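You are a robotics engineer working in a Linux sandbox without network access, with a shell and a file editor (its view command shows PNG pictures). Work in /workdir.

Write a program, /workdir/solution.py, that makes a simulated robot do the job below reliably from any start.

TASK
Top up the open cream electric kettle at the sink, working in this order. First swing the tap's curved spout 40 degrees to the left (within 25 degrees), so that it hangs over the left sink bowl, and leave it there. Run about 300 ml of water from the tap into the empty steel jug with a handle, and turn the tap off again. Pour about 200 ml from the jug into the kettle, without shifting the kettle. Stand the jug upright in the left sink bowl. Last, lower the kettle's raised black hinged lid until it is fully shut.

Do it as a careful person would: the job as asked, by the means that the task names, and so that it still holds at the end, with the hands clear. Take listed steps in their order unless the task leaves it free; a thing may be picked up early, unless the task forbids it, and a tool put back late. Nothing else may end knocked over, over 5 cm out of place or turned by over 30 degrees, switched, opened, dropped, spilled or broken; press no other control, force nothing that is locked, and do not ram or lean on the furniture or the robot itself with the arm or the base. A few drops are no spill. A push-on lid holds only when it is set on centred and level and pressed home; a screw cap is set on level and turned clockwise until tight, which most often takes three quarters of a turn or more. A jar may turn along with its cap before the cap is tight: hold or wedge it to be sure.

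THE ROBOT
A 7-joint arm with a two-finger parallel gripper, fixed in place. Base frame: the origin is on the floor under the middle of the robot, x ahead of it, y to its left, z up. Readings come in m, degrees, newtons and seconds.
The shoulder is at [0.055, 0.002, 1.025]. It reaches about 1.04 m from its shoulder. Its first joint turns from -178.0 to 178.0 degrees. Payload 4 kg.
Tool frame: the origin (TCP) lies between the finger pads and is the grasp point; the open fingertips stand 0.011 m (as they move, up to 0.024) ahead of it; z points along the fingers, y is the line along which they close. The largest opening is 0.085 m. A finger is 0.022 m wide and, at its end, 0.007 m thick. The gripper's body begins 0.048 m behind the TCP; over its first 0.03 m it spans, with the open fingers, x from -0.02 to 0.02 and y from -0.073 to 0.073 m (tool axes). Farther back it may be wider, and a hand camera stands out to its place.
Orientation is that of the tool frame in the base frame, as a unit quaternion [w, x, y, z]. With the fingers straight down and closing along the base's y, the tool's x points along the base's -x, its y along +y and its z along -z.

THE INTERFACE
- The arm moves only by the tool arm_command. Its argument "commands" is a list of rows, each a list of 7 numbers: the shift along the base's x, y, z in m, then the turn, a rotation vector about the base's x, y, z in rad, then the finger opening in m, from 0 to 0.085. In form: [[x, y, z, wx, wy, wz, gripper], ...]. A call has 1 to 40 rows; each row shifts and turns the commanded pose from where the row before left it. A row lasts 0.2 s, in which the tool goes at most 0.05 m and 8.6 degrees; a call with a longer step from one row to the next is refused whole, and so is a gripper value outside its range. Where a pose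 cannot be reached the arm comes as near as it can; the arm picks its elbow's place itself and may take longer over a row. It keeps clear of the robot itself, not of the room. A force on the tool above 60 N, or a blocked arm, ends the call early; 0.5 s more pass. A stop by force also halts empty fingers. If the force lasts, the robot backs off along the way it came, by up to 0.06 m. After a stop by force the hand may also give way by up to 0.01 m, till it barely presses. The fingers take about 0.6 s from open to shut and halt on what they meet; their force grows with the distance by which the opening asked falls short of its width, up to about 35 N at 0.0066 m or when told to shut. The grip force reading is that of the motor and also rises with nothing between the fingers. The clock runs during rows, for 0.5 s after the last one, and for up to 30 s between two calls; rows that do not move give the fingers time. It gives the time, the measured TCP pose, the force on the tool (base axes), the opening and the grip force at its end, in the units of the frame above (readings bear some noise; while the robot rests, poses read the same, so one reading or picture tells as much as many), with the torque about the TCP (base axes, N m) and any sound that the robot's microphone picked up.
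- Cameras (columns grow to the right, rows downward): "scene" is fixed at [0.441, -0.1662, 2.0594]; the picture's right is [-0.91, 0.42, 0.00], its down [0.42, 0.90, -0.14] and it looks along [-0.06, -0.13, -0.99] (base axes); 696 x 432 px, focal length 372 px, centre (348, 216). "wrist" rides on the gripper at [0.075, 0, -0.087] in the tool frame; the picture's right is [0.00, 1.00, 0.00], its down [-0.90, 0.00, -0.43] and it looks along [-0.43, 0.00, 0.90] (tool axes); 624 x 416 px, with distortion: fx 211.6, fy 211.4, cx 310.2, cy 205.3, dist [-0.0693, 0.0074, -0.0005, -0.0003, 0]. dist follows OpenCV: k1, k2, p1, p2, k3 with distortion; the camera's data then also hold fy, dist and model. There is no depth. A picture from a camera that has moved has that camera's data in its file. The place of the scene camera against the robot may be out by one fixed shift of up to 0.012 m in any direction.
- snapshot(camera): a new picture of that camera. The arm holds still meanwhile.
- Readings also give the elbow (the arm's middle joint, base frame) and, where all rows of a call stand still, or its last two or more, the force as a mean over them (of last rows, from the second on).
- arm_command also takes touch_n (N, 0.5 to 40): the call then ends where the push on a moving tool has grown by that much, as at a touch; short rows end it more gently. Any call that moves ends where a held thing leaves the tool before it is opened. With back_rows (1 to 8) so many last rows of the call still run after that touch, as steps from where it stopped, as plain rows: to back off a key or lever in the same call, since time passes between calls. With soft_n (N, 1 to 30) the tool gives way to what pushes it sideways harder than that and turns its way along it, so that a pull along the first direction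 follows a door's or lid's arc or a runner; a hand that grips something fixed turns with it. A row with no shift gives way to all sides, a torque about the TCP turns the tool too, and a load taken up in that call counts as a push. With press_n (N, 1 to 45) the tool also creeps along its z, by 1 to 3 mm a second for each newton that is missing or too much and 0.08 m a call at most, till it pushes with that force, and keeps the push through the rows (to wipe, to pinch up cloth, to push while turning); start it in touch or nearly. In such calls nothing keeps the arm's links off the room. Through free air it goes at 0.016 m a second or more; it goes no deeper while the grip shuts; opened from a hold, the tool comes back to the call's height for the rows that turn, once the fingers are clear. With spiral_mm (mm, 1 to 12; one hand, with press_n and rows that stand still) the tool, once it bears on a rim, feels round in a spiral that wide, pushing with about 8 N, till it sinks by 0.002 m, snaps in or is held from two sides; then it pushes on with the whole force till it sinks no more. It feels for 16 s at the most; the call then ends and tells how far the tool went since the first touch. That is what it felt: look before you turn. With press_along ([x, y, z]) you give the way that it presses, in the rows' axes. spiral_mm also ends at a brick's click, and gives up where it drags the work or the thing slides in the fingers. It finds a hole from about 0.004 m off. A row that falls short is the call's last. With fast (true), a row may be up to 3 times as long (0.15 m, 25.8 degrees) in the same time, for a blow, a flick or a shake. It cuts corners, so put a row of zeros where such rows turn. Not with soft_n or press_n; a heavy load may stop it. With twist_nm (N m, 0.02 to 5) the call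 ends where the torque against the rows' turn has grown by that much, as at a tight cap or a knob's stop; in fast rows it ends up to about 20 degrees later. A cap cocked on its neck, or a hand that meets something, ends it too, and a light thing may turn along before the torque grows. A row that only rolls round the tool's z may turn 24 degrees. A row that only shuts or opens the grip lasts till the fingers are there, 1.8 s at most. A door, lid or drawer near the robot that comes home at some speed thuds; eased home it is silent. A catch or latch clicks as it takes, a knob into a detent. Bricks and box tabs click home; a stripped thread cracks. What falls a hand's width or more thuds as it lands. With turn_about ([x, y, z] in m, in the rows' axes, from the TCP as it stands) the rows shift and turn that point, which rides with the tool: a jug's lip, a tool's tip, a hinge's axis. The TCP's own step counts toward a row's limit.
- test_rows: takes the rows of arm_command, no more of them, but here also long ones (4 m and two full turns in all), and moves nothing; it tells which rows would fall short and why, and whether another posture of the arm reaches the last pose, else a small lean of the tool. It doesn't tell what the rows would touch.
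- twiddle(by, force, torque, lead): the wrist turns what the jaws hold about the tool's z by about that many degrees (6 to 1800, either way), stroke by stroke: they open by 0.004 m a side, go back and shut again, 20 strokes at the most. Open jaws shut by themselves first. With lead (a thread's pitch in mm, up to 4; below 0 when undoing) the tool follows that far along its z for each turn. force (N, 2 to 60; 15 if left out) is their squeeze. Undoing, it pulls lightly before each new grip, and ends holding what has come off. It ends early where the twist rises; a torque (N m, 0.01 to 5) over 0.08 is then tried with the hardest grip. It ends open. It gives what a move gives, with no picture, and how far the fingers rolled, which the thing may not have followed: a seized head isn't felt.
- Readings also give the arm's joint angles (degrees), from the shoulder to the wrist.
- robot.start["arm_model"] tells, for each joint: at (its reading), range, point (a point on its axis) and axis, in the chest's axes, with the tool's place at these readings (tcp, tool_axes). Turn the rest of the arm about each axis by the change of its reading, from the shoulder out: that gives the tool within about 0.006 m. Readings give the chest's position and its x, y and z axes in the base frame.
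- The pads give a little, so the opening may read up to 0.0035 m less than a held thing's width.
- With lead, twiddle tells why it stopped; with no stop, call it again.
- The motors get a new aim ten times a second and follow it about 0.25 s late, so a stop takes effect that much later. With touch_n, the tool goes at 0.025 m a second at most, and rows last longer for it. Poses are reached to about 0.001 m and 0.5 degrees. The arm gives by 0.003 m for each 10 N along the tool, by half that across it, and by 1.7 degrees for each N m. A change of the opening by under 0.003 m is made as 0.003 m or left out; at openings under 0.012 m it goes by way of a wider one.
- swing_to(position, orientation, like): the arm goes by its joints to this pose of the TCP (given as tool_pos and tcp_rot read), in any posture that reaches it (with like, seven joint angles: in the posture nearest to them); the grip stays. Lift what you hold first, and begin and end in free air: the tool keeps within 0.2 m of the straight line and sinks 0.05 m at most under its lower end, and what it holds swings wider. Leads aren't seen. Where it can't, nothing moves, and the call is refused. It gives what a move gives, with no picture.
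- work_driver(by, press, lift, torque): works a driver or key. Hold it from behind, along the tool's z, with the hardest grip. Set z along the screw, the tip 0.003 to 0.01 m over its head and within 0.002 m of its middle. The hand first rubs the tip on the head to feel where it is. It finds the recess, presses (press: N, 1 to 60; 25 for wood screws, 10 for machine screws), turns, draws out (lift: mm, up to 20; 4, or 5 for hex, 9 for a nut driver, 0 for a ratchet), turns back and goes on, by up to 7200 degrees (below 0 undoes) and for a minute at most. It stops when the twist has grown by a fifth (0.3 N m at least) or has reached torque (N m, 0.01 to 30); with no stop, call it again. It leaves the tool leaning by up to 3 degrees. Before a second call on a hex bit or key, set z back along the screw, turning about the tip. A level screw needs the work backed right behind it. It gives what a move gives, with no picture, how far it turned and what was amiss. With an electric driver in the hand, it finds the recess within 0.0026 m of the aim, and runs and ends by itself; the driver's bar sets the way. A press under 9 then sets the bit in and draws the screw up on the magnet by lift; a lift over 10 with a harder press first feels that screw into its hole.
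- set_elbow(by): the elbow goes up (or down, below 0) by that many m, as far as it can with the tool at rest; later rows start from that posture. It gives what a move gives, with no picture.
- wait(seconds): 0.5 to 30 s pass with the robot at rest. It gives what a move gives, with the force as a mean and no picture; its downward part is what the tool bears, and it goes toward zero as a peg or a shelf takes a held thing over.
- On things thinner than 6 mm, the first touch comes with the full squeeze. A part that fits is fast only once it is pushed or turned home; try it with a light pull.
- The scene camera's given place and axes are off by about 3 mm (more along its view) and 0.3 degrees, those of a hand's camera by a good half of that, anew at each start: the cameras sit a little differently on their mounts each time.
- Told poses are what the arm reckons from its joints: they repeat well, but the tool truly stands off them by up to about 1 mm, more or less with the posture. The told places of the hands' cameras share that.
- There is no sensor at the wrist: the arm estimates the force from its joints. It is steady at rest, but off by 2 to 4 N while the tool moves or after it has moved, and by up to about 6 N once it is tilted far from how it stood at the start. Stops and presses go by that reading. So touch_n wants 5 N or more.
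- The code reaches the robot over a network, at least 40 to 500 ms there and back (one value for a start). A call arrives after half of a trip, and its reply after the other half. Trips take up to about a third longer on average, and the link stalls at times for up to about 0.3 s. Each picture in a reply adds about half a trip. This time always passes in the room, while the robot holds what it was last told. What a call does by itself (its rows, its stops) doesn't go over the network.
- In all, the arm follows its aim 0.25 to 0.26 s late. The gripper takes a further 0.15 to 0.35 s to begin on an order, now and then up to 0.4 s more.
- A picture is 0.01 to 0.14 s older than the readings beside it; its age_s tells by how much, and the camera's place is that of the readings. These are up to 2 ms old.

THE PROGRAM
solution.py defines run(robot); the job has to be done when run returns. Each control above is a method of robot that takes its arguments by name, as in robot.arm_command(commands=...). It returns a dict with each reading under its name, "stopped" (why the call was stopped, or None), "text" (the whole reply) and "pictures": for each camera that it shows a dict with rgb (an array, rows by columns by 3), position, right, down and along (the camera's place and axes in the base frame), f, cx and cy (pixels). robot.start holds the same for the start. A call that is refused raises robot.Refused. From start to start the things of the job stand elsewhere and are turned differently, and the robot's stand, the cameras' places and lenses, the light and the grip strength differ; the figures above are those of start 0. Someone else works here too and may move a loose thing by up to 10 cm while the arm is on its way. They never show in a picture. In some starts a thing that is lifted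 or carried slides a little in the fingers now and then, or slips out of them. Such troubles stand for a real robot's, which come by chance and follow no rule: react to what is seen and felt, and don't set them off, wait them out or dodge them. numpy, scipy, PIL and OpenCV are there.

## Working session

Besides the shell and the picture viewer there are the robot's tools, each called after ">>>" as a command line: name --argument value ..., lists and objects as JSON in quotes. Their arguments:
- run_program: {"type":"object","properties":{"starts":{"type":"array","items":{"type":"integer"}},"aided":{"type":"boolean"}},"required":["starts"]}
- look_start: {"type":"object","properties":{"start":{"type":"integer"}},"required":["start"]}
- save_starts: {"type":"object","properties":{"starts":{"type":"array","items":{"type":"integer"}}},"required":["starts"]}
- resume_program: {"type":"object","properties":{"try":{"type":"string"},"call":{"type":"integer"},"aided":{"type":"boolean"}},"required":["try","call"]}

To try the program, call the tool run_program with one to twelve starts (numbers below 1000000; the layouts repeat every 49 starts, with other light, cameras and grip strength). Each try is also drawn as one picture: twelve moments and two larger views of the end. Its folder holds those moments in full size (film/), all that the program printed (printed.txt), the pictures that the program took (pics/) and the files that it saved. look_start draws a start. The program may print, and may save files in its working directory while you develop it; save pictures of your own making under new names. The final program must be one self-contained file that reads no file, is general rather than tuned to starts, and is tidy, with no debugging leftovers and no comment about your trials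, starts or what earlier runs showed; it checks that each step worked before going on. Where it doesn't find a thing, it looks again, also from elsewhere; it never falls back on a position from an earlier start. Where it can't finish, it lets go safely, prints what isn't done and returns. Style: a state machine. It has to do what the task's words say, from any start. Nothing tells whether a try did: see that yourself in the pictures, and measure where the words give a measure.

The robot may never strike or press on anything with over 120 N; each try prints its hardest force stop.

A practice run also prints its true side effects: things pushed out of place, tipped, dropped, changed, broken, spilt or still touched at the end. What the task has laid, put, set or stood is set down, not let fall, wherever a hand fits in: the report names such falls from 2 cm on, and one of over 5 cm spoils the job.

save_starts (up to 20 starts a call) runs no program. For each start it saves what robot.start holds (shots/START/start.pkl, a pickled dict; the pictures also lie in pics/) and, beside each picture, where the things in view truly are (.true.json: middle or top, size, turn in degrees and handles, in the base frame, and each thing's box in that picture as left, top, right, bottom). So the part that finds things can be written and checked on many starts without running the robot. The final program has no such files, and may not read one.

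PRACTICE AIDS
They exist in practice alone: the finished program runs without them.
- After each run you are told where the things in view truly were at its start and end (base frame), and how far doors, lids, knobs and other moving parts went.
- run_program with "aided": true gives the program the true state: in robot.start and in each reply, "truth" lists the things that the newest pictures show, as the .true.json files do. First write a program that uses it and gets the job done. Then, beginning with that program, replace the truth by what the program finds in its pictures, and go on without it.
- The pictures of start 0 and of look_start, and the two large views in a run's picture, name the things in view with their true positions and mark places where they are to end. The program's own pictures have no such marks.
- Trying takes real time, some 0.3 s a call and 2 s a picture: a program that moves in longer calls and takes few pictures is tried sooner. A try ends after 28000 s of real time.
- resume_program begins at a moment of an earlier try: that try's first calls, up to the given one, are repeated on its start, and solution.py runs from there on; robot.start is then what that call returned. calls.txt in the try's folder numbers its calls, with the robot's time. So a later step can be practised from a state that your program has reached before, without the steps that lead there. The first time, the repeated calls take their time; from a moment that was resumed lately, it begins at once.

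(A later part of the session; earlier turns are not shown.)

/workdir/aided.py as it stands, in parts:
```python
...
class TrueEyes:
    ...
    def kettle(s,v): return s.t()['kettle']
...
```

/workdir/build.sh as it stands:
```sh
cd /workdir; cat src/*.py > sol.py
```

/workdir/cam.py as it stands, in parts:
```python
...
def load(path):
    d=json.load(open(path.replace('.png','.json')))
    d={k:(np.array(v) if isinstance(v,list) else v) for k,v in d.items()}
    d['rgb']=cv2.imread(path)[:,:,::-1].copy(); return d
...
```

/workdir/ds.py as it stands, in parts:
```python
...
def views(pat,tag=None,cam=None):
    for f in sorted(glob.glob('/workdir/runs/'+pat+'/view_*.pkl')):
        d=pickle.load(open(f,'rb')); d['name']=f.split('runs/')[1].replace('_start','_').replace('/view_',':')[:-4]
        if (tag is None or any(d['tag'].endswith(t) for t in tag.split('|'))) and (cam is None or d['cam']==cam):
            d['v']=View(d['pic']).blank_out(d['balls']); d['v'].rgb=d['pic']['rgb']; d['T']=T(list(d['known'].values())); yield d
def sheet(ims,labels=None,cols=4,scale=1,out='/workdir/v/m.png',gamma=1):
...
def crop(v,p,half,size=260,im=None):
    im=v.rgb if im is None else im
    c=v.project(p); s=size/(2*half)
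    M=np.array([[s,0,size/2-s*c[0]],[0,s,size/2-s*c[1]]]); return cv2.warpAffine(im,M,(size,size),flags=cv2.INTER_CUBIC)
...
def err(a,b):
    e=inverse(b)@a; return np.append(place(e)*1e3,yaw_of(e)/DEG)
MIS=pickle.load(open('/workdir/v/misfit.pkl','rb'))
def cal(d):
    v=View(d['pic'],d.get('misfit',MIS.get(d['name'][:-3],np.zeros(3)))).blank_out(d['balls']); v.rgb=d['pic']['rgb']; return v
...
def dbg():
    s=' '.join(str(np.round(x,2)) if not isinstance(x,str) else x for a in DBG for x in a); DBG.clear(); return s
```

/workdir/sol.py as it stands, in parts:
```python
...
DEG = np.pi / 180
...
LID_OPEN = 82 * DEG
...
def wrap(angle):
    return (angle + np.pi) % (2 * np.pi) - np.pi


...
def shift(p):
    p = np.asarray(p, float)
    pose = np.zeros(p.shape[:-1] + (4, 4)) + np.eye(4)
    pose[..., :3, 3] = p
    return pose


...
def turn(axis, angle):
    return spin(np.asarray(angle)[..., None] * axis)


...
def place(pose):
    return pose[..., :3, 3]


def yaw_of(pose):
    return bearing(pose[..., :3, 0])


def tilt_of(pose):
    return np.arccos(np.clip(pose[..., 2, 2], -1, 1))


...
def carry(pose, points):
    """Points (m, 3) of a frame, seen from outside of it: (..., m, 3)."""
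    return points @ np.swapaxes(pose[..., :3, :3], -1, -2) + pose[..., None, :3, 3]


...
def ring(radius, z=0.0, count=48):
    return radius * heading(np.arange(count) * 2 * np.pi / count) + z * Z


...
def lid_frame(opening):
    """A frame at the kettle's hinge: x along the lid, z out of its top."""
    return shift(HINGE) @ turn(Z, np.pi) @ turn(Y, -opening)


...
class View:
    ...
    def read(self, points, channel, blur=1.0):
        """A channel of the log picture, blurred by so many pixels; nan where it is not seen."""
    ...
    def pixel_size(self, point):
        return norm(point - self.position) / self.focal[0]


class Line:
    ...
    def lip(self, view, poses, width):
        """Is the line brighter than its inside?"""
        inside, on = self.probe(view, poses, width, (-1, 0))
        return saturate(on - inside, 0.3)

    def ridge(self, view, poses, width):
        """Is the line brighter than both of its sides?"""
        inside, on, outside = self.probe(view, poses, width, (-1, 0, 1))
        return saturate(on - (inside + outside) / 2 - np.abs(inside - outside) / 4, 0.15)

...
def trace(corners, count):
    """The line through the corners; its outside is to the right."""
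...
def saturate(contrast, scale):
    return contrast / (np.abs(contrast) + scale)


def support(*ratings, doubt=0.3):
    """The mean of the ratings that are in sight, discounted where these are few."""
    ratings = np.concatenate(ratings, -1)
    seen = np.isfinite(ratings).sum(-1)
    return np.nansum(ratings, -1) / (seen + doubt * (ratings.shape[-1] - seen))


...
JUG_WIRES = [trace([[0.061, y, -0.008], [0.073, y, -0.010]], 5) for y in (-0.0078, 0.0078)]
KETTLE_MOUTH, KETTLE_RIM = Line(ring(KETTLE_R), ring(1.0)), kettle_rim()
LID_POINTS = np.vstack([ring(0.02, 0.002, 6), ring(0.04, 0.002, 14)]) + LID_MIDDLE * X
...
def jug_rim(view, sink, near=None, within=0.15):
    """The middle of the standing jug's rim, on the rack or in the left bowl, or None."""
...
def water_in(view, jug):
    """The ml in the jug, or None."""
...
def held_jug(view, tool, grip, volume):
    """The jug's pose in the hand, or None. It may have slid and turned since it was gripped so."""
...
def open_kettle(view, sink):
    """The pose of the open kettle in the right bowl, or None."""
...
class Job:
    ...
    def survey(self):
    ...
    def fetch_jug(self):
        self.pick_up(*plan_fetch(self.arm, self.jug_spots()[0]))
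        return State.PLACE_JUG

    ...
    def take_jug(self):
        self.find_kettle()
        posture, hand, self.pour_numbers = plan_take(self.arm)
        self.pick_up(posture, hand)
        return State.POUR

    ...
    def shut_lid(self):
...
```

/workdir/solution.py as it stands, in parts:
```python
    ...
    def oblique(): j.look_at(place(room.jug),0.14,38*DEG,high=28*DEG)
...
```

```bash
cd /workdir; cat aided.py logbot.py ds.py mock.py solution.py; ls runs; ls runs/012_start12 runs/013_start100
```

```text
import sys; sys.path.insert(0,'/workdir')
import pickle, numpy as np, sol
from sol import *
from mock import T
class TrueEyes:
    def __init__(s,robot,arm):
        s.robot,s.arm,s.room=robot,arm,arm.room; s.n=0; s.known={t['name']:t for t in robot.start.get('truth',[])}
    def view(s,cam):
        r=s.robot.snapshot(camera=cam); v=View(r['pictures'][cam],s.arm.balls()); s.known.update({t['name']:t for t in r['truth']})
        f=sys._getframe(1); names=[]
        while f and f.f_code.co_name!='run': names.append(f.f_code.co_name); f=f.f_back
        tag='.'.join(names[::-1]); s.n+=1
        pic={k:x for k,x in r['pictures'][cam].items()}
        pickle.dump(dict(pic=pic,balls=s.arm.balls(),tool=s.arm.tool,grip=s.arm.grip,truth=r['truth'],known=dict(s.known),tag=tag,cam=cam,sink=s.room.sink,jug=s.room.jug,kettle=s.room.kettle,time=s.arm.reading['time']),open('view_%02d.pkl'%s.n,'wb'))
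        d={t['name']:t for t in r['truth']}
        if names[-1]=='shut_lid': print('lid now',d.get('kettle lid',{}).get('now'))
        return v
    def t(s): return T(list(s.known.values()))
    def sink_from_above(s): return s.t()['sink']
    def sink_from_near(s,v): return s.t()['sink']
    def kettle(s,v): return s.t()['kettle']
    def jug_from_above(s): return s.t()['jug']
    def jug(s,v): return s.t()['jug']
    def grip(s,v): return s.arm.grip
    def water(s,v,jug,expected): return expected
sol.Eyes=TrueEyes
from logbot import Log
def run(robot): sol.run(Log(robot))
import pickle, numpy as np
class Log:
    """dev: wraps the robot and writes each call and its reply to log.txt / log.pkl"""
    def __init__(s,r): s._r=r; s._n=0; s._f=open('log.txt','w'); s._p=open('log.pkl','wb'); s.start=r.start; s.Refused=r.Refused
    def __getattr__(s,name):
        f=getattr(s._r,name)
        def g(**k):
            s._n+=1
            try: r=f(**k)
            except s.Refused as e: print(s._n,name,'REFUSED',e,file=s._f,flush=True); raise
            a={x:(('%d rows gap %.3f'%(len(y),y[-1][-1])) if x=='commands' else (np.round(y,3).tolist() if isinstance(y,list) else y)) for x,y in k.items()}
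            lines=[l for l in r['text'].split('\n') if not l.startswith(('chest','elbow','torque','joints allow','tcp_rot'))]
            print(s._n,name,a,' | '.join(lines)[:420],file=s._f,flush=True)
            pickle.dump((s._n,name,k,{x:y for x,y in r.items() if x!='pictures'}),s._p); s._p.flush()
            return r
        return g
def read(d):
    f=open(d+'/log.pkl','rb'); o=[]
    while True:
        try: o.append(pickle.load(f))
        except EOFError: return o
import glob,pickle,sys,numpy as np,cv2
sys.path.insert(0,'/workdir')
import sol
from sol import *
from mock import T
np.set_printoptions(precision=4,suppress=True,linewidth=200)
def views(pat,tag=None,cam=None):
    for f in sorted(glob.glob('/workdir/runs/'+pat+'/view_*.pkl')):
        d=pickle.load(open(f,'rb')); d['name']=f.split('runs/')[1].replace('_start','_').replace('/view_',':')[:-4]
        if (tag is None or any(d['tag'].endswith(t) for t in tag.split('|'))) and (cam is None or d['cam']==cam):
            d['v']=View(d['pic']).blank_out(d['balls']); d['v'].rgb=d['pic']['rgb']; d['T']=T(list(d['known'].values())); yield d
def sheet(ims,labels=None,cols=4,scale=1,out='/workdir/v/m.png',gamma=1):
    o=[]
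    for k,im in enumerate(ims):
        if im.ndim==2: im=np.dstack([im]*3)
        im=np.ascontiguousarray((255*(np.clip(im,0,255)/255.)**gamma).astype(np.uint8)[:,:,::-1])
        if scale!=1: im=cv2.resize(im,None,fx=scale,fy=scale,interpolation=cv2.INTER_AREA if scale<1 else cv2.INTER_CUBIC)
        if labels: cv2.putText(im,labels[k],(3,13),0,0.45,(0,255,255),1)
        o.append(im)
    h=max(i.shape[0] for i in o); w=max(i.shape[1] for i in o); M=np.zeros((h*((len(o)+cols-1)//cols),w*cols,3),np.uint8)
    for k,i in enumerate(o): M[k//cols*h:k//cols*h+i.shape[0],k%cols*w:k%cols*w+i.shape[1]]=i
    cv2.imwrite(out,M)
def draw(v,pts,im=None,col=(0,255,0),s=1):
    im=np.ascontiguousarray(v.rgb.copy()) if im is None else im
    for p in v.project(pts.reshape(-1,3)): cv2.circle(im,(int(round(((p[0]+.5)*s-.5)*16)),int(round(((p[1]+.5)*s-.5)*16))),6,col,-1,cv2.LINE_AA,4)
    return im
def crop(v,p,half,size=260,im=None):
    im=v.rgb if im is None else im
    c=v.project(p); s=size/(2*half)
    M=np.array([[s,0,size/2-s*c[0]],[0,s,size/2-s*c[1]]]); return cv2.warpAffine(im,M,(size,size),flags=cv2.INTER_CUBIC)
def scene(k):
    st=pickle.load(open(f'/workdir/shots/{k}/start.pkl','rb'))
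    class R: start=st
    arm=sol.Arm(R,sol.Room()); import mock,json
    v=View(st['pictures']['scene']).blank_out(arm.balls()); v.rgb=st['pictures']['scene']['rgb']; return v,arm,T(json.load(open(f'/workdir/shots/{k}/pics/000_scene.true.json'))['things'])
def err(a,b):
    e=inverse(b)@a; return np.append(place(e)*1e3,yaw_of(e)/DEG)
MIS=pickle.load(open('/workdir/v/misfit.pkl','rb'))
def cal(d):
    v=View(d['pic'],d.get('misfit',MIS.get(d['name'][:-3],np.zeros(3)))).blank_out(d['balls']); v.rgb=d['pic']['rgb']; return v
DBG=[]
sol.debug=lambda *a: DBG.append(a)
def dbg():
    s=' '.join(str(np.round(x,2)) if not isinstance(x,str) else x for a in DBG for x in a); DBG.clear(); return s
import pickle,json,time,sys,numpy as np
import sol
from sol import *
np.set_printoptions(precision=3,suppress=True,linewidth=200)
def T(truth):
    d={t['name']:t for t in truth}; o={}
    if 'tap spout' in d and 'left sink bowl' in d: o['sink']=planar(*d['tap spout']['pivot'][:2],0,(d['left sink bowl']['yaw']+90)*DEG)
    if 'steel jug' in d:
        j=d['steel jug']; c=j['centre']+0.0185*heading(j['yaw']*DEG); o['jug']=planar(c[0],c[1],c[2]+0.049,j['yaw']*DEG+np.pi)
    if 'kettle' in d:
        j=d['kettle']; c=j['centre']-0.032*heading(j['yaw']*DEG); o['kettle']=planar(c[0],c[1],KETTLE_Z,j['yaw']*DEG)
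    return o
def truth(s): return json.load(open(f'/workdir/shots/{s%49}/pics/000_scene.true.json'))['things']
class Mock:
    def __init__(s,k):
        s.start=pickle.load(open(f'/workdir/shots/{k}/start.pkl','rb')); s.k=Kinematics(s.start); s.q=np.radians(s.start['joint angles']); s.aim=s.k.forward(s.q)[0]; s.t=0; s.n=0; s.least=1; s.sw=0
    def read(s):
        P=s.k.forward(s.q)[0]; s.n+=1
        return {'stopped':None,'time':s.t,'tool_pos':place(P),'tcp_rot':np.roll(Rotation.from_matrix(P[:3,:3]).as_quat(),1),'joint angles':np.degrees(s.q),'finger_gap':0.007}
    def arm_command(s,commands,**k):
        for r in commands:
            assert norm(np.array(r[:3]))<=0.05 and norm(np.array(r[3:6]))<=8.6*DEG
            p=place(s.aim)+r[:3]; s.aim=spin(r[3:6])@s.aim; s.aim[:3,3]=p; s.q=np.clip(s.k.approach(s.q,s.aim)[0],s.k.low,s.k.high); s.t+=0.2
        s.t+=0.6; return s.read()
    def swing_to(s,position,orientation,like):
        s.aim=shift(position); s.aim[:3,:3]=Rotation.from_quat(np.roll(orientation,-1)).as_matrix()
        q=s.k.approach(np.radians(like),s.aim)[0]; s.least=min(s.least,s.arm.posture_clearance(np.linspace(s.q,q,30)).min()); s.sw+=1; s.t+=1+np.abs(q-s.q).max()/0.5; s.q=q; return s.read()
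def whole(k,rand=False):
    m=Mock(k); room=Room(); t=T(truth(k)); room.sink,room.jug,room.kettle=t['sink'],t['jug'],t['kettle']; m.arm=arm=Arm(m,room); log=[]; T0=time.time()
    if rand:
        r=np.random.default_rng(rand); room.kettle=room.sink@planar(r.uniform(-.39,-.12),r.uniform(-.32,-.13),KETTLE_Z,r.uniform(-3.14,3.14)); room.jug=room.sink@planar(r.uniform(-.33,-.17),r.uniform(.42,.77),1.009,r.uniform(-3.14,3.14))
    st='view'
    try:
        arm.transfer(*plan_view(arm,place(room.sink@shift([-0.25,-0.22,0.84])),0.36,5*DEG)); log.append(m.n)
        st='swing'; q,g=plan_swing(arm); arm.gap=0.06; arm.transfer(q,backed(g[0],0.08)); arm.move(*g,backed(g[-1],0.08)); room.swing=SPOUT_SWING
        st='view2'; arm.gap=WIDE; arm.transfer(*plan_view(arm,place(room.jug),0.24,8*DEG))
        st='fetch'; spot=stream_foot(room.swing)[:2]; q,p=plan_fetch(arm,spot); arm.gap=ASTRIDE; arm.transfer(q,raised(p,OVER_RIM)); arm.move(p,raised(p,0.075)); grip=arm.grip=inverse(p)@room.jug
        st='down'; r=plan_set_down(arm,[spot]); arm.move(*r,raised(r[-1],-0.015)); room.jug=arm.aim@grip; arm.move(raised(arm.aim,0.07))
        st='v'; arm.gap=WIDE; arm.transfer(*plan_view(arm,place(room.jug),0.2,20*DEG)); st='lever'; q,pitch=plan_lever(arm,30*DEG); arm.gap=0.03; arm.transfer(q,backed(lever_grip(room,pitch,0.),0.09)); log.append(round(pitch/DEG))
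        st='view3'; arm.gap=WIDE; arm.transfer(*plan_view(arm,place(room.jug),0.2,20*DEG))
        st='take'; t0=time.time(); q,p,like=plan_take(arm); log.append('%.1fs'%(time.time()-t0)); arm.gap=ASTRIDE; arm.transfer(q,raised(p,OVER_RIM)); arm.move(p,raised(p,0.04)); grip=arm.grip=inverse(p)@room.jug
        st='pour'; arm.move(*[j@inverse(grip) for j in way_up(room,yaw_of(room.jug))]); P=plan_pour(arm,like); r=P.way_there(arm.aim@grip); arm.move(*r,P.hand(40*DEG),P.hand(55*DEG),P.hand(72*DEG))
        log.append('lean %.0f drop %.3f-%.3f gam %.0f vsLid %.0f'%(180-tilt_of(p)/DEG,P.numbers[2]+P.numbers[3]/np.tan(50*DEG),P.numbers[2]+P.numbers[3]/np.tan(70*DEG),wrap(P.around-bearing(place(inverse(grip))))/DEG,wrap(P.numbers[1]-yaw_of(room.kettle))/DEG)); log.append((m.q/DEG).round())
        arm.move(P.hand(55*DEG),P.hand(40*DEG),*r[::-1])
        st='stand'; r=plan_set_down(arm,JUG_SPOTS); arm.move(*r,raised(r[-1],-0.015)); room.jug=arm.aim@grip; arm.move(raised(arm.aim,0.07))
        log.append('end %.2f'%place(inverse(room.sink)@room.jug)[0]); st='lid'; q,r=plan_lid(arm); arm.gap=SHUT; arm.transfer(q,r[0]); arm.move(*r); log.append('lidlean %.0f'%(180-tilt_of(r[0])/DEG))
        st='ok'
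    except Setback as e: log.append('FAIL '+st+': '+str(e))
    print(k,rand,'t=%.0f cpu %.1f least %.3f swings %d'%(m.t,time.time()-T0,m.least,m.sw),*log,flush=True)
if __name__=='__main__':
    for k in eval(sys.argv[1]): whole(*(k if isinstance(k,tuple) else (k,)))
import sys; sys.path.insert(0,'/workdir')
from aided import *
def run(robot):
    j=sol.Job(Log(robot)); room=j.room; arm=j.arm
    def t(): return j.eyes.t()
    room.sink,room.jug,room.kettle=t()['sink'],t()['jug'],t()['kettle']
    def left(): j.look_at(place(room.sink@shift([-0.24,0.17,0.86])),0.36,5*DEG,azimuth=yaw_of(room.sink)-40*DEG,high=0.)
    def right(): j.look_at(place(room.sink@shift([-0.24,-0.19,0.86])),0.36,5*DEG,azimuth=yaw_of(room.sink)+50*DEG,high=0.)
    left(); right()
    j.swing_spout(); j.fetch_jug(); j.place_jug()
    def top(): j.look_at(place(room.jug),0.17,0*DEG,high=12*DEG)
    def oblique(): j.look_at(place(room.jug),0.14,38*DEG,high=28*DEG)
    def dose(opening,hold):
        ramp=list(np.linspace(0,opening*DEG,5)[1:]); rows=ramp+[opening*DEG]*hold+ramp[-2::-1]+[0.,-3*DEG,-3*DEG]
        sol.dose_rows=lambda d:(opening*DEG,rows); j.run_water(); print('dose',opening,hold,0.2*np.maximum(np.array(rows)/DEG-2,0).sum())
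    top(); oblique()
    for o,h in ((12,16),(12,16),(12,16),(12,16),(20,7),(8,28)):
        dose(o,h); top(); oblique()
002_start1
005_start0
006_start0
007_start0
008_start0
009_start1
010_start1
011_start0
011_start1
012_start1
012_start12
012_start46
013_start100
013_start101
013_start102
013_start103
013_start104
013_start105
013_start106
013_start107
013_start108
013_start109
013_start83
013_start85
014_start104
runs/012_start12:
calls.txt
film
film.png
log.pkl
log.txt
pics
printed.txt
solution.py
view_01.pkl
view_02.pkl
view_03.pkl
view_04.pkl
view_05.pkl
view_06.pkl
view_07.pkl
view_08.pkl
view_09.pkl
view_10.pkl
view_11.pkl
view_12.pkl
view_13.pkl
view_14.pkl
view_15.pkl
view_16.pkl
view_17.pkl
view_18.pkl
view_19.pkl
view_20.pkl
view_21.pkl
view_22.pkl
view_23.pkl
view_24.pkl
view_25.pkl
view_26.pkl
view_27.pkl
view_28.pkl
view_29.pkl
view_30.pkl
view_31.pkl

runs/013_start100:
calls.txt
film
film.png
log.pkl
log.txt
pics
printed.txt
solution.py
view_01.pkl
view_02.pkl
view_03.pkl
view_04.pkl
```

```bash
cd /workdir; export OMP_NUM_THREADS=1 OPENBLAS_NUM_THREADS=1; sh build.sh; cat > t1.py <<'E'
from ds import *
for d in views('012_start12'): print(d['name'],d['tag'],d['cam'],round(d['time']),d['grip'] is not None)
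for d in views('013_start100'): print(d['name'],d['tag'],d['cam'],round(d['time']),d['grip'] is not None)
for d in views('014*'): print(d['name'],d['tag'],d['cam'],round(d['time']),d['grip'] is not None)
print(MIS)
E
python3 t1.py; cat runs/012_start12/printed.txt | tail -40
```

```text
012_12:01 survey.look_at wrist 8 False
012_12:02 survey.look_at wrist 13 False
012_12:03 check_jug.look_at wrist 37 False
012_12:04 fetch_jug.pick_up wrist 43 False
012_12:05 fetch_jug.pick_up.check_grip wrist 52 True
012_12:06 place_jug.check_grip wrist 60 True
012_12:07 check_jug.look_at wrist 71 False
012_12:08 check_jug.look_at wrist 113 False
012_12:09 check_jug.look_at wrist 152 False
012_12:10 take_jug.find_kettle.look_at wrist 158 False
012_12:11 take_jug.pick_up wrist 174 False
012_12:12 take_jug.pick_up.check_grip wrist 182 True
012_12:13 pour.carry_jug.check_grip wrist 187 True
012_12:14 pour scene 187 True
012_12:15 pour.carry_jug.check_grip wrist 199 True
012_12:16 pour.check_grip wrist 203 True
012_12:17 pour wrist 207 True
012_12:18 pour wrist 211 True
012_12:19 pour wrist 214 True
012_12:20 pour wrist 217 True
012_12:21 pour.check_grip wrist 223 True
012_12:22 place_jug.check_grip wrist 238 True
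012_12:23 check_jug.look_at wrist 264 False
012_12:24 shut_lid.find_kettle.look_at wrist 279 False
012_12:25 shut_lid wrist 285 False
012_12:26 shut_lid wrist 289 False
012_12:27 shut_lid wrist 291 False
012_12:28 shut_lid wrist 292 False
012_12:29 shut_lid wrist 294 False
012_12:30 shut_lid wrist 296 False
012_12:31 shut_lid.look_at wrist 310 False
013_100:01 rack.look_at wrist 8 False
013_100:02 left.look_at wrist 13 False
013_100:03 right.look_at wrist 24 False
013_100:04 kettle.look_at wrist 30 False
014_104:01 left.look_at wrist 12 False
014_104:02 right.look_at wrist 24 False
014_104:03 fetch_jug.pick_up wrist 52 False
014_104:04 fetch_jug.pick_up.check_grip wrist 61 True
014_104:05 place_jug.check_grip wrist 68 True
014_104:06 top.look_at wrist 86 False
014_104:07 oblique.look_at wrist 104 False
014_104:08 top.look_at wrist 146 False
014_104:09 oblique.look_at wrist 165 False
014_104:10 top.look_at wrist 206 False
014_104:11 oblique.look_at wrist 224 False
014_104:12 top.look_at wrist 271 False
014_104:13 oblique.look_at wrist 290 False
014_104:14 top.look_at wrist 335 False
014_104:15 oblique.look_at wrist 354 False
014_104:16 top.look_at wrist 401 False
014_104:17 oblique.look_at wrist 420 False
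014_104:18 top.look_at wrist 470 False
014_104:19 oblique.look_at wrist 487 False
{'013_100': array([ 0.0019,  0.0001, -0.0012]), '013_101': array([ 0.0019, -0.0002, -0.0024]), '013_102': array([ 0.0004, -0.0006,  0.0019]), '013_103': array([ 0.0008,  0.0007, -0.0043]), '013_104': array([ 0.0015, -0.0007,  0.0002]), '013_105': array([-0.0003,  0.0014, -0.0016]), '013_106': array([-0.0004,  0.0012, -0.0012]), '013_107': array([0.0029, 0.0009, 0.0017]), '013_108': array([ 0.0002, -0.0003,  0.0026]), '013_109': array([-0.0001, -0.0004, -0.0004]), '013_83': array([-0.0017,  0.0019,  0.0002]), '013_85': array([ 0.0004,  0.    , -0.0013]), '012_12': array([0.0005, 0.0004, 0.0012]), '012_46': array([-0.0009,  0.0006,  0.0009]), '012_1': array([ 0.0003,  0.0008, -0.0011]), '014_104': array([ 0.0017, -0.0008,  0.0004])}
lever 0.01 [1.6, -5.2, 1.6]
lever back [1.5, -7.2, 1.0] None
lever shut True [-0.2, -4.3, 1.8] [ 0.    -0.002  0.   ]
dose 1.2362748868293167 expected 170.0 volume 170.0
lever 0.01 [0.1, -4.8, 2.9]
lever back [2.4, -8.0, 0.4] None
lever shut True [1.3, -4.1, 1.2] [ 0.001 -0.002  0.   ]
dose 0.9453866781635952 expected 300.0 volume 300.0
pour: [ 4.734 -3.305  0.092  0.06   0.     0.03 ] vs lid -61.35392500774129
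lid now 81.8
lid now 81.8
lid now 81.8
lid 2 [0.4, -0.9, 0.0]
lid now -0.0
lid 4 [1.3, -0.6, -0.1]
lid now -0.0
lid 6 [0.5, -1.3, -0.3]
lid now -0.0
lid 8 [1.6, -1.6, -1.1]
lid now -0.0
lid 10 [-0.4, -0.9, 0.0]
lid pressed True [1.1, -1.0, 0.8] 0.033299999999999996 [[1.0, 0.0, 0.0], [0.0, 1.0, 0.0], [0.0, 0.0, 1.0]]
stopped in row 9: the force on the tool changed by as much as was asked; the commanded pose now lies on the row's line, as far along as the tool got
lid now -0.0
```

```bash
cd /workdir; export OMP_NUM_THREADS=1 OPENBLAS_NUM_THREADS=1; cat > t1.py <<'E'
from ds import *
ims=[];lab=[]
L=list(views('012*','check_jug.look_at|take_jug.pick_up|fetch_jug.pick_up'))+list(views('014*','top.look_at|oblique.look_at'))[:3]
for d in L:
    v=cal(d); j=d['T']['jug']; px=v.pixel_size(place(j))
    im=crop(v,place(j)-0.02*Z,0.125/px,260)
    ims.append(im); lab.append(d['name']+d['tag'][-9:])
sheet(ims,lab,cols=6,gamma=0.7)
E
python3 t1.py
```

```text
(no output)
```

View /workdir/v/m.png

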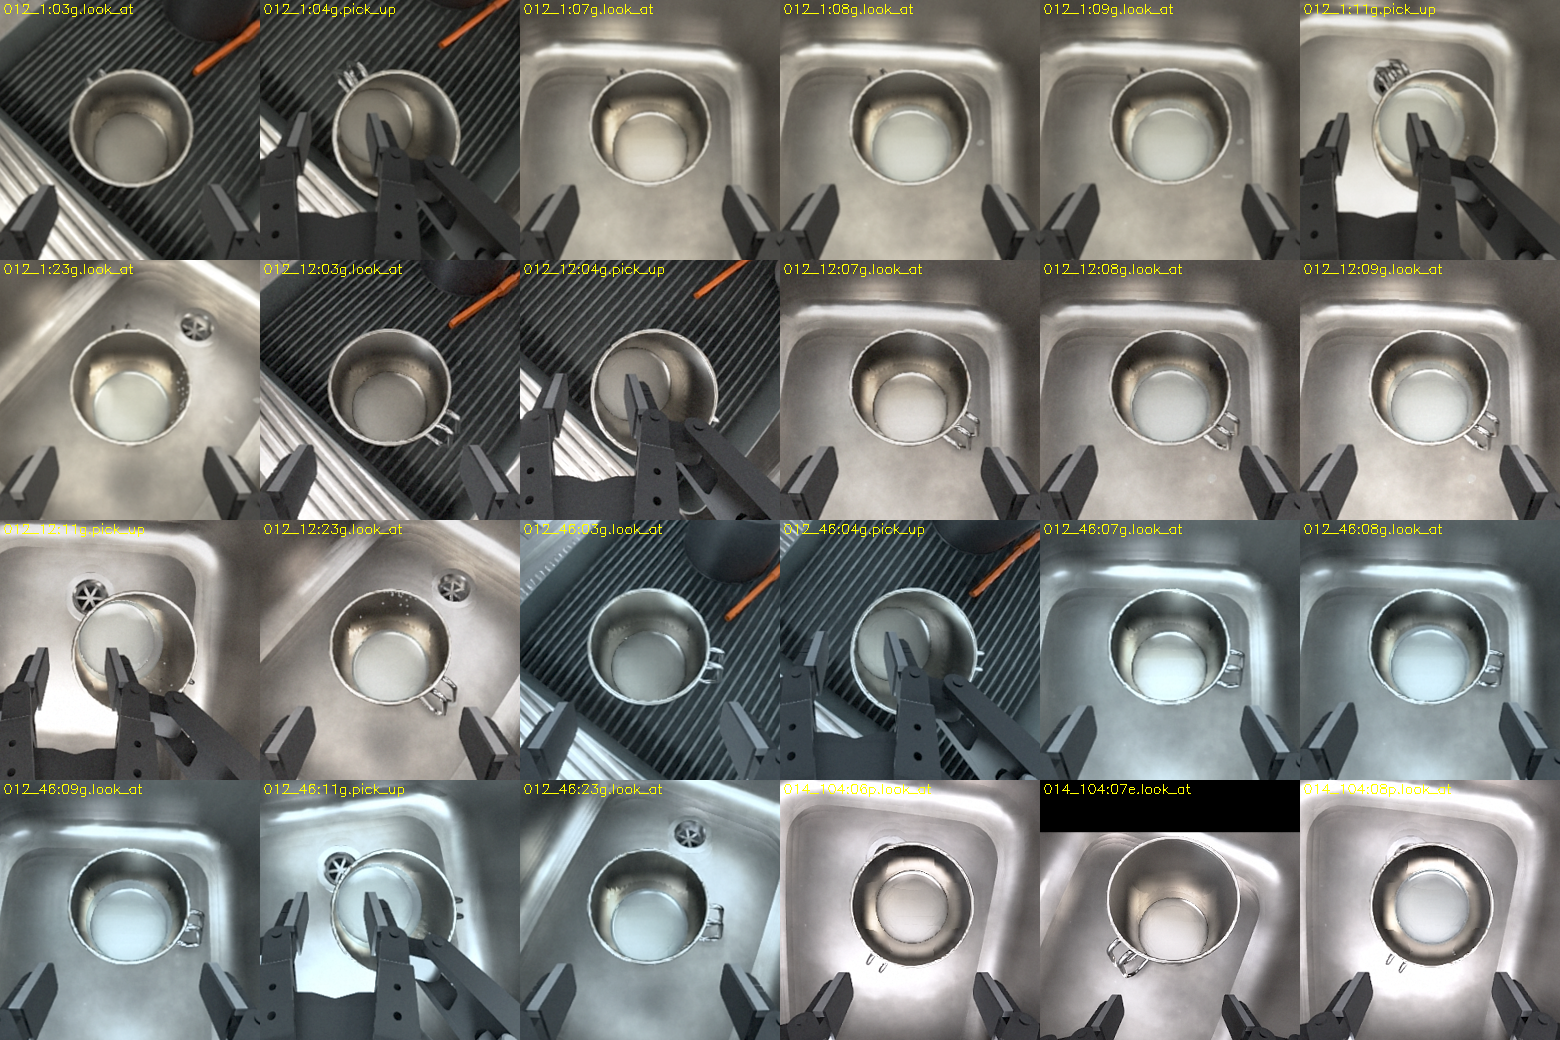

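```bash
cd /workdir; export OMP_NUM_THREADS=1 OPENBLAS_NUM_THREADS=1; cat > t1.py <<'E'
from ds import *
L=list(views('013*','rack.look_at'))+list(views('012*','check_jug.look_at|take_jug.pick_up|fetch_jug.pick_up'))+list(views('014*','top.look_at|oblique.look_at|pick_up'))[:5]
D=[]
for d in L:
    v=cal(d); j=d['T']['jug']; rim=jug_rim(v,d['T']['sink'],place(j),0.03)
    if rim is None: print('none',d['name']); continue
    D.append((d['name'],d['tag'][-18:],v,rim,yaw_of(j)))
pickle.dump(D,open('v/handle.pkl','wb'))
E
python3 t1.py; cat > t2.py <<'E'
from ds import *
D=pickle.load(open('v/handle.pkl','rb'))
yaws=np.arange(0,360,1.5)*DEG
def wires(z0,z1,r0=0.062,r1=0.073,ys=(-0.0078,0.0078)): return [trace([[r0,y,z0],[r1,y,z1]],5) for y in ys]
def absridge(w,v,P,width,blur):
    a,b,c=[v.read(carry(P,w.points+s*width*w.across),'bright',blur) for s in (-1,0,1)]
    return saturate(np.abs(b-(a+c)/2)-np.abs(a-c)/4,0.15)
def energy(w,v,P,width,blur):
    s=np.array([v.read(carry(P,w.points+s*width*w.across),'bright',blur) for s in (-1,-.5,0,.5,1)])
    return saturate(np.abs(np.diff(s,axis=0)).sum(0)-np.abs(s[0]-s[-1]),0.3)
V={
 'old':lambda v,P: support(*(w.ridge(v,P,0.005) for w in JUG_WIRES),doubt=1.0),
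 'abs':lambda v,P: support(*(absridge(w,v,P,0.004,1.0) for w in wires(-.009,-.011)),doubt=1.0),
 'en':lambda v,P: support(*(energy(w,v,P,0.0045,0.6) for w in wires(-.009,-.011)),doubt=1.0),
 'en-':lambda v,P: support(*(energy(w,v,P,0.0045,0.6) for w in wires(-.009,-.011)),doubt=1.0)-0.7*support(*(energy(w,v,P,0.0045,0.6) for w in wires(-.009,-.011,ys=(-.021,.021))),doubt=1.0),
 'min-':lambda v,P: np.min([support(energy(w,v,P,0.0045,0.6),doubt=1.0) for w in wires(-.009,-.011)],0)-0.5*support(*(energy(w,v,P,0.0045,0.6) for w in wires(-.009,-.011,ys=(-.021,.021))),doubt=1.0),
}
for n,t,v,rim,y in D:
    P=shift(rim)@turn(Z,yaws); s=n+' '+t[-14:]; near=np.abs(wrap(yaws-y))<12*DEG
    s='%-28s'%s
    for k,f in V.items():
        sc=f(v,P); a,b=sc[near].max(),sc[np.abs(wrap(yaws-y))>25*DEG].max(); s+=' | %s %5.2f %5.2f %s'%(k,a,b,' ' if a>b else 'X')
    print(s)
E
python3 t2.py
```

```text
013_100:01 rack.look_at      | old  0.84  0.26   | abs  0.86  0.77   | en  0.88  0.81   | en-  0.45  0.50 X | min-  0.57  0.53  
013_101:01 rack.look_at      | old  0.74  0.26   | abs  0.83  0.77   | en  0.84  0.80   | en-  0.55  0.39   | min-  0.62  0.45  
013_102:01 rack.look_at      | old  0.84  0.27   | abs  0.84  0.74   | en  0.87  0.78   | en-  0.61  0.31   | min-  0.68  0.43  
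013_103:01 rack.look_at      | old  0.87  0.22   | abs  0.88  0.74   | en  0.91  0.79   | en-  0.50  0.34   | min-  0.61  0.46  
013_104:01 rack.look_at      | old  0.87  0.22   | abs  0.88  0.75   | en  0.91  0.79   | en-  0.43  0.49 X | min-  0.56  0.55  
013_105:01 rack.look_at      | old  0.87  0.25   | abs  0.88  0.75   | en  0.90  0.79   | en-  0.62  0.39   | min-  0.70  0.49  
013_106:01 rack.look_at      | old  0.85  0.27   | abs  0.83  0.74   | en  0.86  0.77   | en-  0.41  0.31   | min-  0.53  0.42  
013_107:01 rack.look_at      | old  0.87  0.24   | abs  0.88  0.72   | en  0.90  0.78   | en-  0.44  0.34   | min-  0.50  0.43  
013_108:01 rack.look_at      | old  0.81  0.27   | abs  0.74  0.80 X | en  0.75  0.84 X | en-  0.60  0.39   | min-  0.55  0.51  
013_109:01 rack.look_at      | old  0.81  0.29   | abs  0.83  0.70   | en  0.85  0.76   | en-  0.71  0.42   | min-  0.75  0.48  
013_83:01 rack.look_at       | old  0.84  0.25   | abs  0.81  0.78   | en  0.86  0.83   | en-  0.68  0.39   | min-  0.73  0.50  
013_85:01 rack.look_at       | old  0.83  0.24   | abs  0.84  0.74   | en  0.87  0.78   | en-  0.46  0.42   | min-  0.55  0.51  
012_1:03 ck_jug.look_at      | old  0.66  0.33   | abs  0.65  0.74 X | en  0.63  0.77 X | en-  0.52  0.39   | min-  0.54  0.48  
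012_1:04 ch_jug.pick_up      | old  0.79  0.40   | abs  0.86  0.75   | en  0.87  0.78   | en-  0.71  0.36   | min-  0.74  0.41  
012_1:07 ck_jug.look_at      | old  0.28  0.06   | abs  0.50  0.11   | en  0.61  0.16   | en-  0.57  0.15   | min-  0.57  0.14  
012_1:08 ck_jug.look_at      | old  0.32  0.06   | abs  0.54  0.12   | en  0.58  0.17   | en-  0.55  0.17   | min-  0.50  0.10  
012_1:09 ck_jug.look_at      | old  0.28  0.07   | abs  0.48  0.12   | en  0.57  0.18   | en-  0.50  0.18   | min-  0.52  0.08  
012_1:11 ke_jug.pick_up      | old  0.07  0.23 X | abs  0.55  0.42   | en  0.78  0.39   | en-  0.72  0.15   | min-  0.67  0.10  
012_1:23 ck_jug.look_at      | old  0.33  0.06   | abs  0.53  0.10   | en  0.53  0.12   | en-  0.52  0.10   | min-  0.52  0.08  
012_12:03 ck_jug.look_at     | old  0.86  0.35   | abs  0.89  0.68   | en  0.90  0.75   | en-  0.69  0.44   | min-  0.72  0.50  
012_12:04 ch_jug.pick_up     | old  0.23  0.38 X | abs  0.39  0.75 X | en  0.43  0.81 X | en-  0.37  0.28   | min-  0.11  0.41 X
012_12:07 ck_jug.look_at     | old  0.51  0.16   | abs  0.68  0.32   | en  0.78  0.39   | en-  0.50  0.22   | min-  0.56  0.22  
012_12:08 ck_jug.look_at     | old  0.47  0.26   | abs  0.66  0.29   | en  0.79  0.43   | en-  0.48  0.22   | min-  0.56  0.15  
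012_12:09 ck_jug.look_at     | old  0.45  0.21   | abs  0.68  0.32   | en  0.75  0.44   | en-  0.47  0.29   | min-  0.51  0.21  
012_12:11 ke_jug.pick_up     | old  0.06  0.44 X | abs  0.32  0.56 X | en  0.36  0.80 X | en-  0.35  0.56 X | min-  0.14  0.58 X
012_12:23 ck_jug.look_at     | old  0.30  0.28   | abs  0.48  0.39   | en  0.73  0.49   | en-  0.44  0.22   | min-  0.49  0.11  
012_46:03 ck_jug.look_at     | old  0.83  0.38   | abs  0.86  0.79   | en  0.88  0.82   | en-  0.67  0.35   | min-  0.72  0.45  
012_46:04 ch_jug.pick_up     | old  0.72  0.43   | abs  0.77  0.78 X | en  0.77  0.83 X | en-  0.52  0.56 X | min-  0.57  0.63 X
012_46:07 ck_jug.look_at     | old  0.37  0.28   | abs  0.62  0.34   | en  0.79  0.41   | en-  0.65  0.29   | min-  0.69  0.14  
012_46:08 ck_jug.look_at     | old  0.35  0.21   | abs  0.61  0.30   | en  0.78  0.36   | en-  0.63  0.25   | min-  0.66  0.22  
012_46:09 ck_jug.look_at     | old  0.27  0.23   | abs  0.52  0.35   | en  0.76  0.44   | en-  0.56  0.32   | min-  0.60  0.18  
012_46:11 ke_jug.pick_up     | old  0.54  0.31   | abs  0.66  0.78 X | en  0.71  0.77 X | en-  0.67  0.69 X | min-  0.68  0.70 X
012_46:23 ck_jug.look_at     | old  0.46  0.04   | abs  0.74  0.31   | en  0.78  0.37   | en-  0.51  0.17   | min-  0.56  0.12  
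014_104:03 ch_jug.pick_up    | old  0.42  0.43 X | abs  0.63  0.73 X | en  0.56  0.84 X | en-  0.29  0.68 X | min-  0.27  0.68 X
014_104:06 top.look_at       | old  0.43  0.05   | abs  0.68  0.18   | en  0.82  0.23   | en-  0.82  0.21   | min-  0.81  0.18  
014_104:07 blique.look_at    | old  0.41  0.12   | abs  0.75  0.24   | en  0.83  0.39   | en-  0.66  0.25   | min-  0.65  0.20  
014_104:08 top.look_at       | old  0.40  0.06   | abs  0.65  0.20   | en  0.82  0.25   | en-  0.80  0.22   | min-  0.81  0.16  
014_104:09 blique.look_at    | old  0.29  0.14   | abs  0.75  0.24   | en  0.85  0.38   | en-  0.71  0.23   | min-  0.71  0.17  
```

```bash
cd /workdir; export OMP_NUM_THREADS=1 OPENBLAS_NUM_THREADS=1; cat > t1.py <<'E'
from ds import *
import time
for d in list(views('013*','right.look_at|kettle.look_at'))+list(views('012*','find_kettle.look_at|shut_lid.look_at|survey.look_at')):
    v=cal(d); t=time.time(); k=open_kettle(v,d['T']['sink'])
    print(d['name'],d['tag'][-22:],dbg(),None if k is None else err(k,d['T']['kettle']).round(1),'%.1fs'%(time.time()-t))
E
python3 t1.py
```

```text
013_100:03 right.look_at kettle 0.46 [-0.6 -1.   0.   0. ] 0.4s
013_100:04 kettle.look_at kettle 0.73 [-1.  -0.9  0.  -0.9] 0.4s
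013_101:03 right.look_at kettle 0.56 [-0.1 -0.6  0.  -0.9] 0.4s
013_101:04 kettle.look_at kettle 0.67 [ 0.9 -1.7  0.   0.5] 0.4s
013_102:03 right.look_at kettle 0.67 [-4.   0.1  0.  -1.1] 0.4s
013_102:04 kettle.look_at kettle 0.44 [-3.9 -0.3  0.  -1. ] 0.4s
013_103:03 right.look_at kettle 0.54 [-3.2  1.5  0.  -2.4] 0.4s
013_103:04 kettle.look_at kettle 0.8 [-1.   2.   0.  -1.1] 0.4s
013_104:03 right.look_at kettle 0.6 [-0.9  0.3  0.   0.5] 0.4s
013_104:04 kettle.look_at kettle 0.77 [ 0.3  1.5  0.  -0.1] 0.4s
013_105:03 right.look_at kettle 0.51 [-2.7 -1.4  0.  -0.7] 0.4s
013_105:04 kettle.look_at kettle 0.87 [-2.2  1.1  0.   1.2] 0.4s
013_106:03 right.look_at kettle 0.46 [-0.  -0.   0.   0.5] 0.4s
013_106:04 kettle.look_at kettle 0.7 [-0.5 -0.9  0.   1.4] 0.4s
013_107:03 right.look_at kettle 0.51 [-0.7 -1.2  0.   1.2] 0.4s
013_107:04 kettle.look_at kettle 0.8 [-0.9 -0.1  0.   0.3] 0.4s
013_108:03 right.look_at kettle 0.51 [-0.9 -2.4  0.  -1.7] 0.4s
013_108:04 kettle.look_at kettle 0.74 [-0.7 -1.5  0.  -0.3] 0.4s
013_109:03 right.look_at kettle 0.7 [-2.7  1.4  0.   1.1] 0.4s
013_109:04 kettle.look_at kettle 0.71 [0.  1.5 0.  0. ] 0.4s
013_83:03 right.look_at kettle 0.78 [-2.5 -1.   0.  -1.3] 0.3s
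013_83:04 kettle.look_at kettle 0.85 [-0.4 -0.5  0.   1. ] 0.4s
013_85:03 right.look_at kettle 0.7 [ 1.7  1.4  0.  -1.2] 0.4s
013_85:04 kettle.look_at kettle 0.72 [ 1.3  0.8  0.  -0.1] 0.4s
012_1:01 survey.look_at kettle 0.22 None 0.3s
012_1:02 survey.look_at kettle 0.81 [-2.2 -0.8  0.  -0.1] 0.4s
012_1:10 ug.find_kettle.look_at kettle 0.84 [-1.  -0.9  0.   0.1] 0.4s
012_1:24 id.find_kettle.look_at kettle 0.85 [-1.2 -0.3  0.   0.4] 0.4s
012_1:31 shut_lid.look_at kettle 0.23 None 0.4s
012_12:01 survey.look_at kettle 0.72 [-1.2 -0.1  0.   0.4] 0.4s
012_12:02 survey.look_at kettle 0.76 [ 0.2  0.4  0.  -0.4] 0.4s
012_12:10 ug.find_kettle.look_at kettle 0.61 [-0.4 -0.2  0.  -0.8] 0.4s
012_12:24 id.find_kettle.look_at kettle 0.46 [-0.1 -0.3  0.  -1.5] 0.4s
012_12:31 shut_lid.look_at kettle 0.36 None 0.4s
012_46:01 survey.look_at kettle 0.64 [-1.7  1.5  0.  -0.4] 0.4s
012_46:02 survey.look_at kettle 0.47 [-1.1  1.3  0.  -1.5] 0.4s
012_46:10 ug.find_kettle.look_at kettle 0.53 [-1.2  1.6  0.  -0.9] 0.4s
012_46:24 id.find_kettle.look_at kettle 0.56 [-1.4  1.8  0.  -1.1] 0.4s
012_46:31 shut_lid.look_at kettle 0.22 None 0.4s
```

```bash
cd /workdir; export OMP_NUM_THREADS=1 OPENBLAS_NUM_THREADS=1; cat > t2.py <<'E'
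from ds import *
import time
for d in list(views('012*','check_grip'))+list(views('014*','check_grip')):
    n=int(d['name'][-2:]); vol=0 if n<8 else 300 if n<20 else 100
    v=cal(d); t=time.time(); g=held_jug(v,d['tool'],d['grip'],vol)
    j=d['tool']@(d['grip'] if g is None else g)
    print(d['name'],d['tag'][-22:],dbg(),'tilt %.0f'%(tilt_of(j)/DEG),water_in(v,j),dbg(),'%.1fs'%(time.time()-t))
E
python3 t2.py
```

```text
012_1:05 jug.pick_up.check_grip held 0.5 [ 1.24 -1.11 -3.58] [ 1.6  -1.23] tilt 3 None water 0.18 0.5s
012_1:06 place_jug.check_grip held 0.52 [ 1.18 -0.49 -0.53] [ 1.36 -0.07] tilt 1 5.4180269867341915 water 0.22 0.5s
012_1:12 jug.pick_up.check_grip held 0.53 [ 0.61 -0.19  0.6 ] [ 0.25 -1.02] tilt 2 300.73326849789896 water 0.35 0.5s
012_1:13 r.carry_jug.check_grip held 0.48 [ 0.53 -0.31  0.25] [ 0.44 -1.02] tilt 1 324.884637231619 water 0.35 0.5s
012_1:15 r.carry_jug.check_grip held 0.51 [-0.38 -0.46  4.37] [-0.86  1.15] tilt 31 360.28765554254295 water 0.3 0.5s
012_1:16 pour.check_grip held 0.52 [-0.55 -0.46  4.97] [-1.28  0.75] tilt 38 327.38344278016064 water 0.35 0.4s
012_1:21 pour.check_grip held 0.52 [ 1.2  -1.65 -0.38] [ 0.6  -1.28] tilt 41 81.30787556917036 water 0.37 0.4s
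012_1:22 place_jug.check_grip held 0.52 [0.3  0.06 0.7 ] [ 0.45 -1.01] tilt 1 67.38550867660936 water 0.33 0.4s
012_12:05 jug.pick_up.check_grip held 0.53 [ 1.94 -2.3  -2.25] [-1.45  1.53] tilt 3 12.720687963761653 water 0.22 0.4s
012_12:06 place_jug.check_grip held 0.54 [ 0.67 -1.89 -0.65] [-0.36  0.87] tilt 1 6.010569999781415 water 0.28 0.4s
012_12:12 jug.pick_up.check_grip held 0.53 [1.   2.09 5.05] [-0.96 -1.93] tilt 2 312.610632100536 water 0.32 0.4s
012_12:13 r.carry_jug.check_grip held 0.48 [1.17 1.59 3.05] [-0.1  -0.83] tilt 1 297.53431385599646 water 0.32 0.4s
012_12:15 r.carry_jug.check_grip held 0.54 [3.11 1.46 1.6 ] [-0.5   0.24] tilt 32 314.83011902694824 water 0.33 0.5s
012_12:16 pour.check_grip held 0.54 [ 3.41  0.6  -0.15] [-0.29  0.9 ] tilt 40 313.0567899485751 water 0.28 0.5s
012_12:21 pour.check_grip held 0.55 [ 3.23  0.75 -0.02] [-0.15  0.75] tilt 40 91.86675093162647 water 0.26 0.5s
012_12:22 place_jug.check_grip held 0.52 [1.41 0.84 3.14] [-0.03 -0.91] tilt 1 63.721438248904946 water 0.35 0.5s
012_46:05 jug.pick_up.check_grip held 0.52 [ 2.74 -1.46  0.2 ] [-0.16  1.58] tilt 2 None water 0.2 0.4s
012_46:06 place_jug.check_grip held 0.5 [ 1.31 -2.78  0.54] [2.18 0.59] tilt 2 None water 0.19 0.5s
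012_46:12 jug.pick_up.check_grip held 0.51 [ 0.99 -2.02  4.08] [ 0.1  -0.37] tilt 0 305.01783948890676 water 0.35 0.4s
012_46:13 r.carry_jug.check_grip held 0.44 [ 0.9  -2.34  3.38] [-0.05 -0.31] tilt 0 308.8094916209554 water 0.35 0.5s
012_46:15 r.carry_jug.check_grip held 0.52 [ 2.09 -2.13  1.1 ] [0.82 0.92] tilt 33 312.72612554728266 water 0.39 0.5s
012_46:16 pour.check_grip held 0.53 [ 1.22 -1.5   2.11] [0.07 0.55] tilt 40 301.49303300947366 water 0.31 0.5s
012_46:21 pour.check_grip held 0.54 [ 2.25 -2.62 -0.79] [0.91 1.87] tilt 42 87.99407608923842 water 0.35 0.5s
012_46:22 place_jug.check_grip held 0.36 [ 0.29 -6.08  3.35] [ 2.2 -2.7] tilt 4 59.661370004178416 water 0.39 0.5s
014_104:04 jug.pick_up.check_grip held 0.48 [ 0.18  0.07 -3.66] [-1.8  -1.67] tilt 3 None water 0.19 0.5s
014_104:05 place_jug.check_grip held 0.52 [-0.05  1.25 -1.84] [-1.55 -1.25] tilt 2 7.931198490212535 water 0.21 0.5s
```

```bash
cd /workdir; export OMP_NUM_THREADS=1 OPENBLAS_NUM_THREADS=1; cat > t1.py <<'E'
from ds import *
ims=[];lab=[]
for d in list(views('013*','right.look_at|kettle.look_at'))+list(views('012*','find_kettle.look_at|shut_lid.look_at')):
    v=cal(d); k=open_kettle(v,d['T']['sink']); s=dbg()
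    if k is None: k=d['T']['kettle']
    K=k[None]
    around = v.read(carry(k, ring(0.15)), "black"); usual=np.nanmedian(around)
    up=saturate(v.read(carry(K @ lid_frame(LID_OPEN), LID_POINTS), "black") - usual,0.1)
    dn=saturate(v.read(carry(K @ lid_frame(0.), LID_POINTS), "black") - usual,0.1)
    r=KETTLE_RIM.ridge(v,K,0.003)
    print(d['name'],d['tag'][-18:],s,'rim %.2f seen %.2f lip %.2f up %.2f dn %.2f'%(support(r)[0],np.isfinite(r).mean(),support(KETTLE_RIM.lip(v,K,0.003))[0],support(up)[0],support(dn)[0]))
    if float(s.split()[1])<0.55:
        ims.append(crop(v,place(k),0.14/v.pixel_size(place(k)),260)); lab.append(d['name']+' '+s[-4:])
sheet(ims,lab,cols=5,gamma=0.7)
E
python3 t1.py
```

```text
013_100:03 right.look_at kettle 0.46 rim 0.36 seen 1.00 lip 0.56 up 0.58 dn 0.56
013_100:04 kettle.look_at kettle 0.73 rim 0.58 seen 1.00 lip 0.61 up 0.55 dn 0.35
013_101:03 right.look_at kettle 0.56 rim 0.34 seen 1.00 lip 0.59 up 0.64 dn 0.39
013_101:04 kettle.look_at kettle 0.67 rim 0.53 seen 1.00 lip 0.70 up 0.18 dn 0.18
013_102:03 right.look_at kettle 0.67 rim 0.42 seen 1.00 lip 0.51 up 0.56 dn 0.31
013_102:04 kettle.look_at kettle 0.44 rim 0.37 seen 1.00 lip 0.62 up 0.39 dn 0.27
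013_103:03 right.look_at kettle 0.54 rim 0.35 seen 1.00 lip 0.61 up 0.59 dn 0.54
013_103:04 kettle.look_at kettle 0.8 rim 0.55 seen 1.00 lip 0.66 up 0.55 dn 0.42
013_104:03 right.look_at kettle 0.6 rim 0.36 seen 1.00 lip 0.49 up 0.60 dn 0.54
013_104:04 kettle.look_at kettle 0.77 rim 0.57 seen 1.00 lip 0.73 up 0.42 dn 0.31
013_105:03 right.look_at kettle 0.51 rim 0.41 seen 1.00 lip 0.62 up 0.58 dn 0.47
013_105:04 kettle.look_at kettle 0.87 rim 0.63 seen 1.00 lip 0.66 up 0.59 dn 0.46
013_106:03 right.look_at kettle 0.46 rim 0.25 seen 0.92 lip 0.53 up 0.62 dn 0.50
013_106:04 kettle.look_at kettle 0.7 rim 0.54 seen 1.00 lip 0.66 up 0.30 dn 0.28
013_107:03 right.look_at kettle 0.51 rim 0.26 seen 1.00 lip 0.56 up 0.62 dn 0.43
013_107:04 kettle.look_at kettle 0.8 rim 0.55 seen 1.00 lip 0.73 up 0.52 dn 0.29
013_108:03 right.look_at kettle 0.51 rim 0.27 seen 1.00 lip 0.59 up 0.62 dn 0.52
013_108:04 kettle.look_at kettle 0.74 rim 0.59 seen 1.00 lip 0.66 up 0.60 dn 0.40
013_109:03 right.look_at kettle 0.7 rim 0.45 seen 0.57 lip 0.39 up 0.63 dn 0.53
013_109:04 kettle.look_at kettle 0.71 rim 0.68 seen 1.00 lip 0.68 up 0.41 dn 0.38
013_83:03 right.look_at kettle 0.78 rim 0.53 seen 0.95 lip 0.55 up 0.67 dn 0.64
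013_83:04 kettle.look_at kettle 0.85 rim 0.67 seen 1.00 lip 0.70 up 0.52 dn 0.37
013_85:03 right.look_at kettle 0.7 rim 0.43 seen 0.67 lip 0.32 up 0.69 dn 0.57
013_85:04 kettle.look_at kettle 0.72 rim 0.67 seen 1.00 lip 0.69 up 0.49 dn 0.40
012_1:10 ind_kettle.look_at kettle 0.84 rim 0.60 seen 1.00 lip 0.63 up 0.62 dn 0.46
012_1:24 ind_kettle.look_at kettle 0.85 rim 0.60 seen 1.00 lip 0.63 up 0.63 dn 0.49
012_1:31 shut_lid.look_at kettle 0.23 rim -0.06 seen 1.00 lip 0.00 up 0.37 dn 0.38
012_12:10 ind_kettle.look_at kettle 0.61 rim 0.40 seen 1.00 lip 0.58 up 0.58 dn 0.45
012_12:24 ind_kettle.look_at kettle 0.46 rim 0.32 seen 1.00 lip 0.54 up 0.59 dn 0.46
012_12:31 shut_lid.look_at kettle 0.36 rim -0.13 seen 1.00 lip 0.19 up -0.11 dn 0.40
012_46:10 ind_kettle.look_at kettle 0.53 rim 0.36 seen 1.00 lip 0.60 up 0.63 dn 0.55
012_46:24 ind_kettle.look_at kettle 0.56 rim 0.31 seen 1.00 lip 0.56 up 0.63 dn 0.55
012_46:31 shut_lid.look_at kettle 0.22 rim -0.03 seen 1.00 lip 0.31 up -0.03 dn 0.43
```

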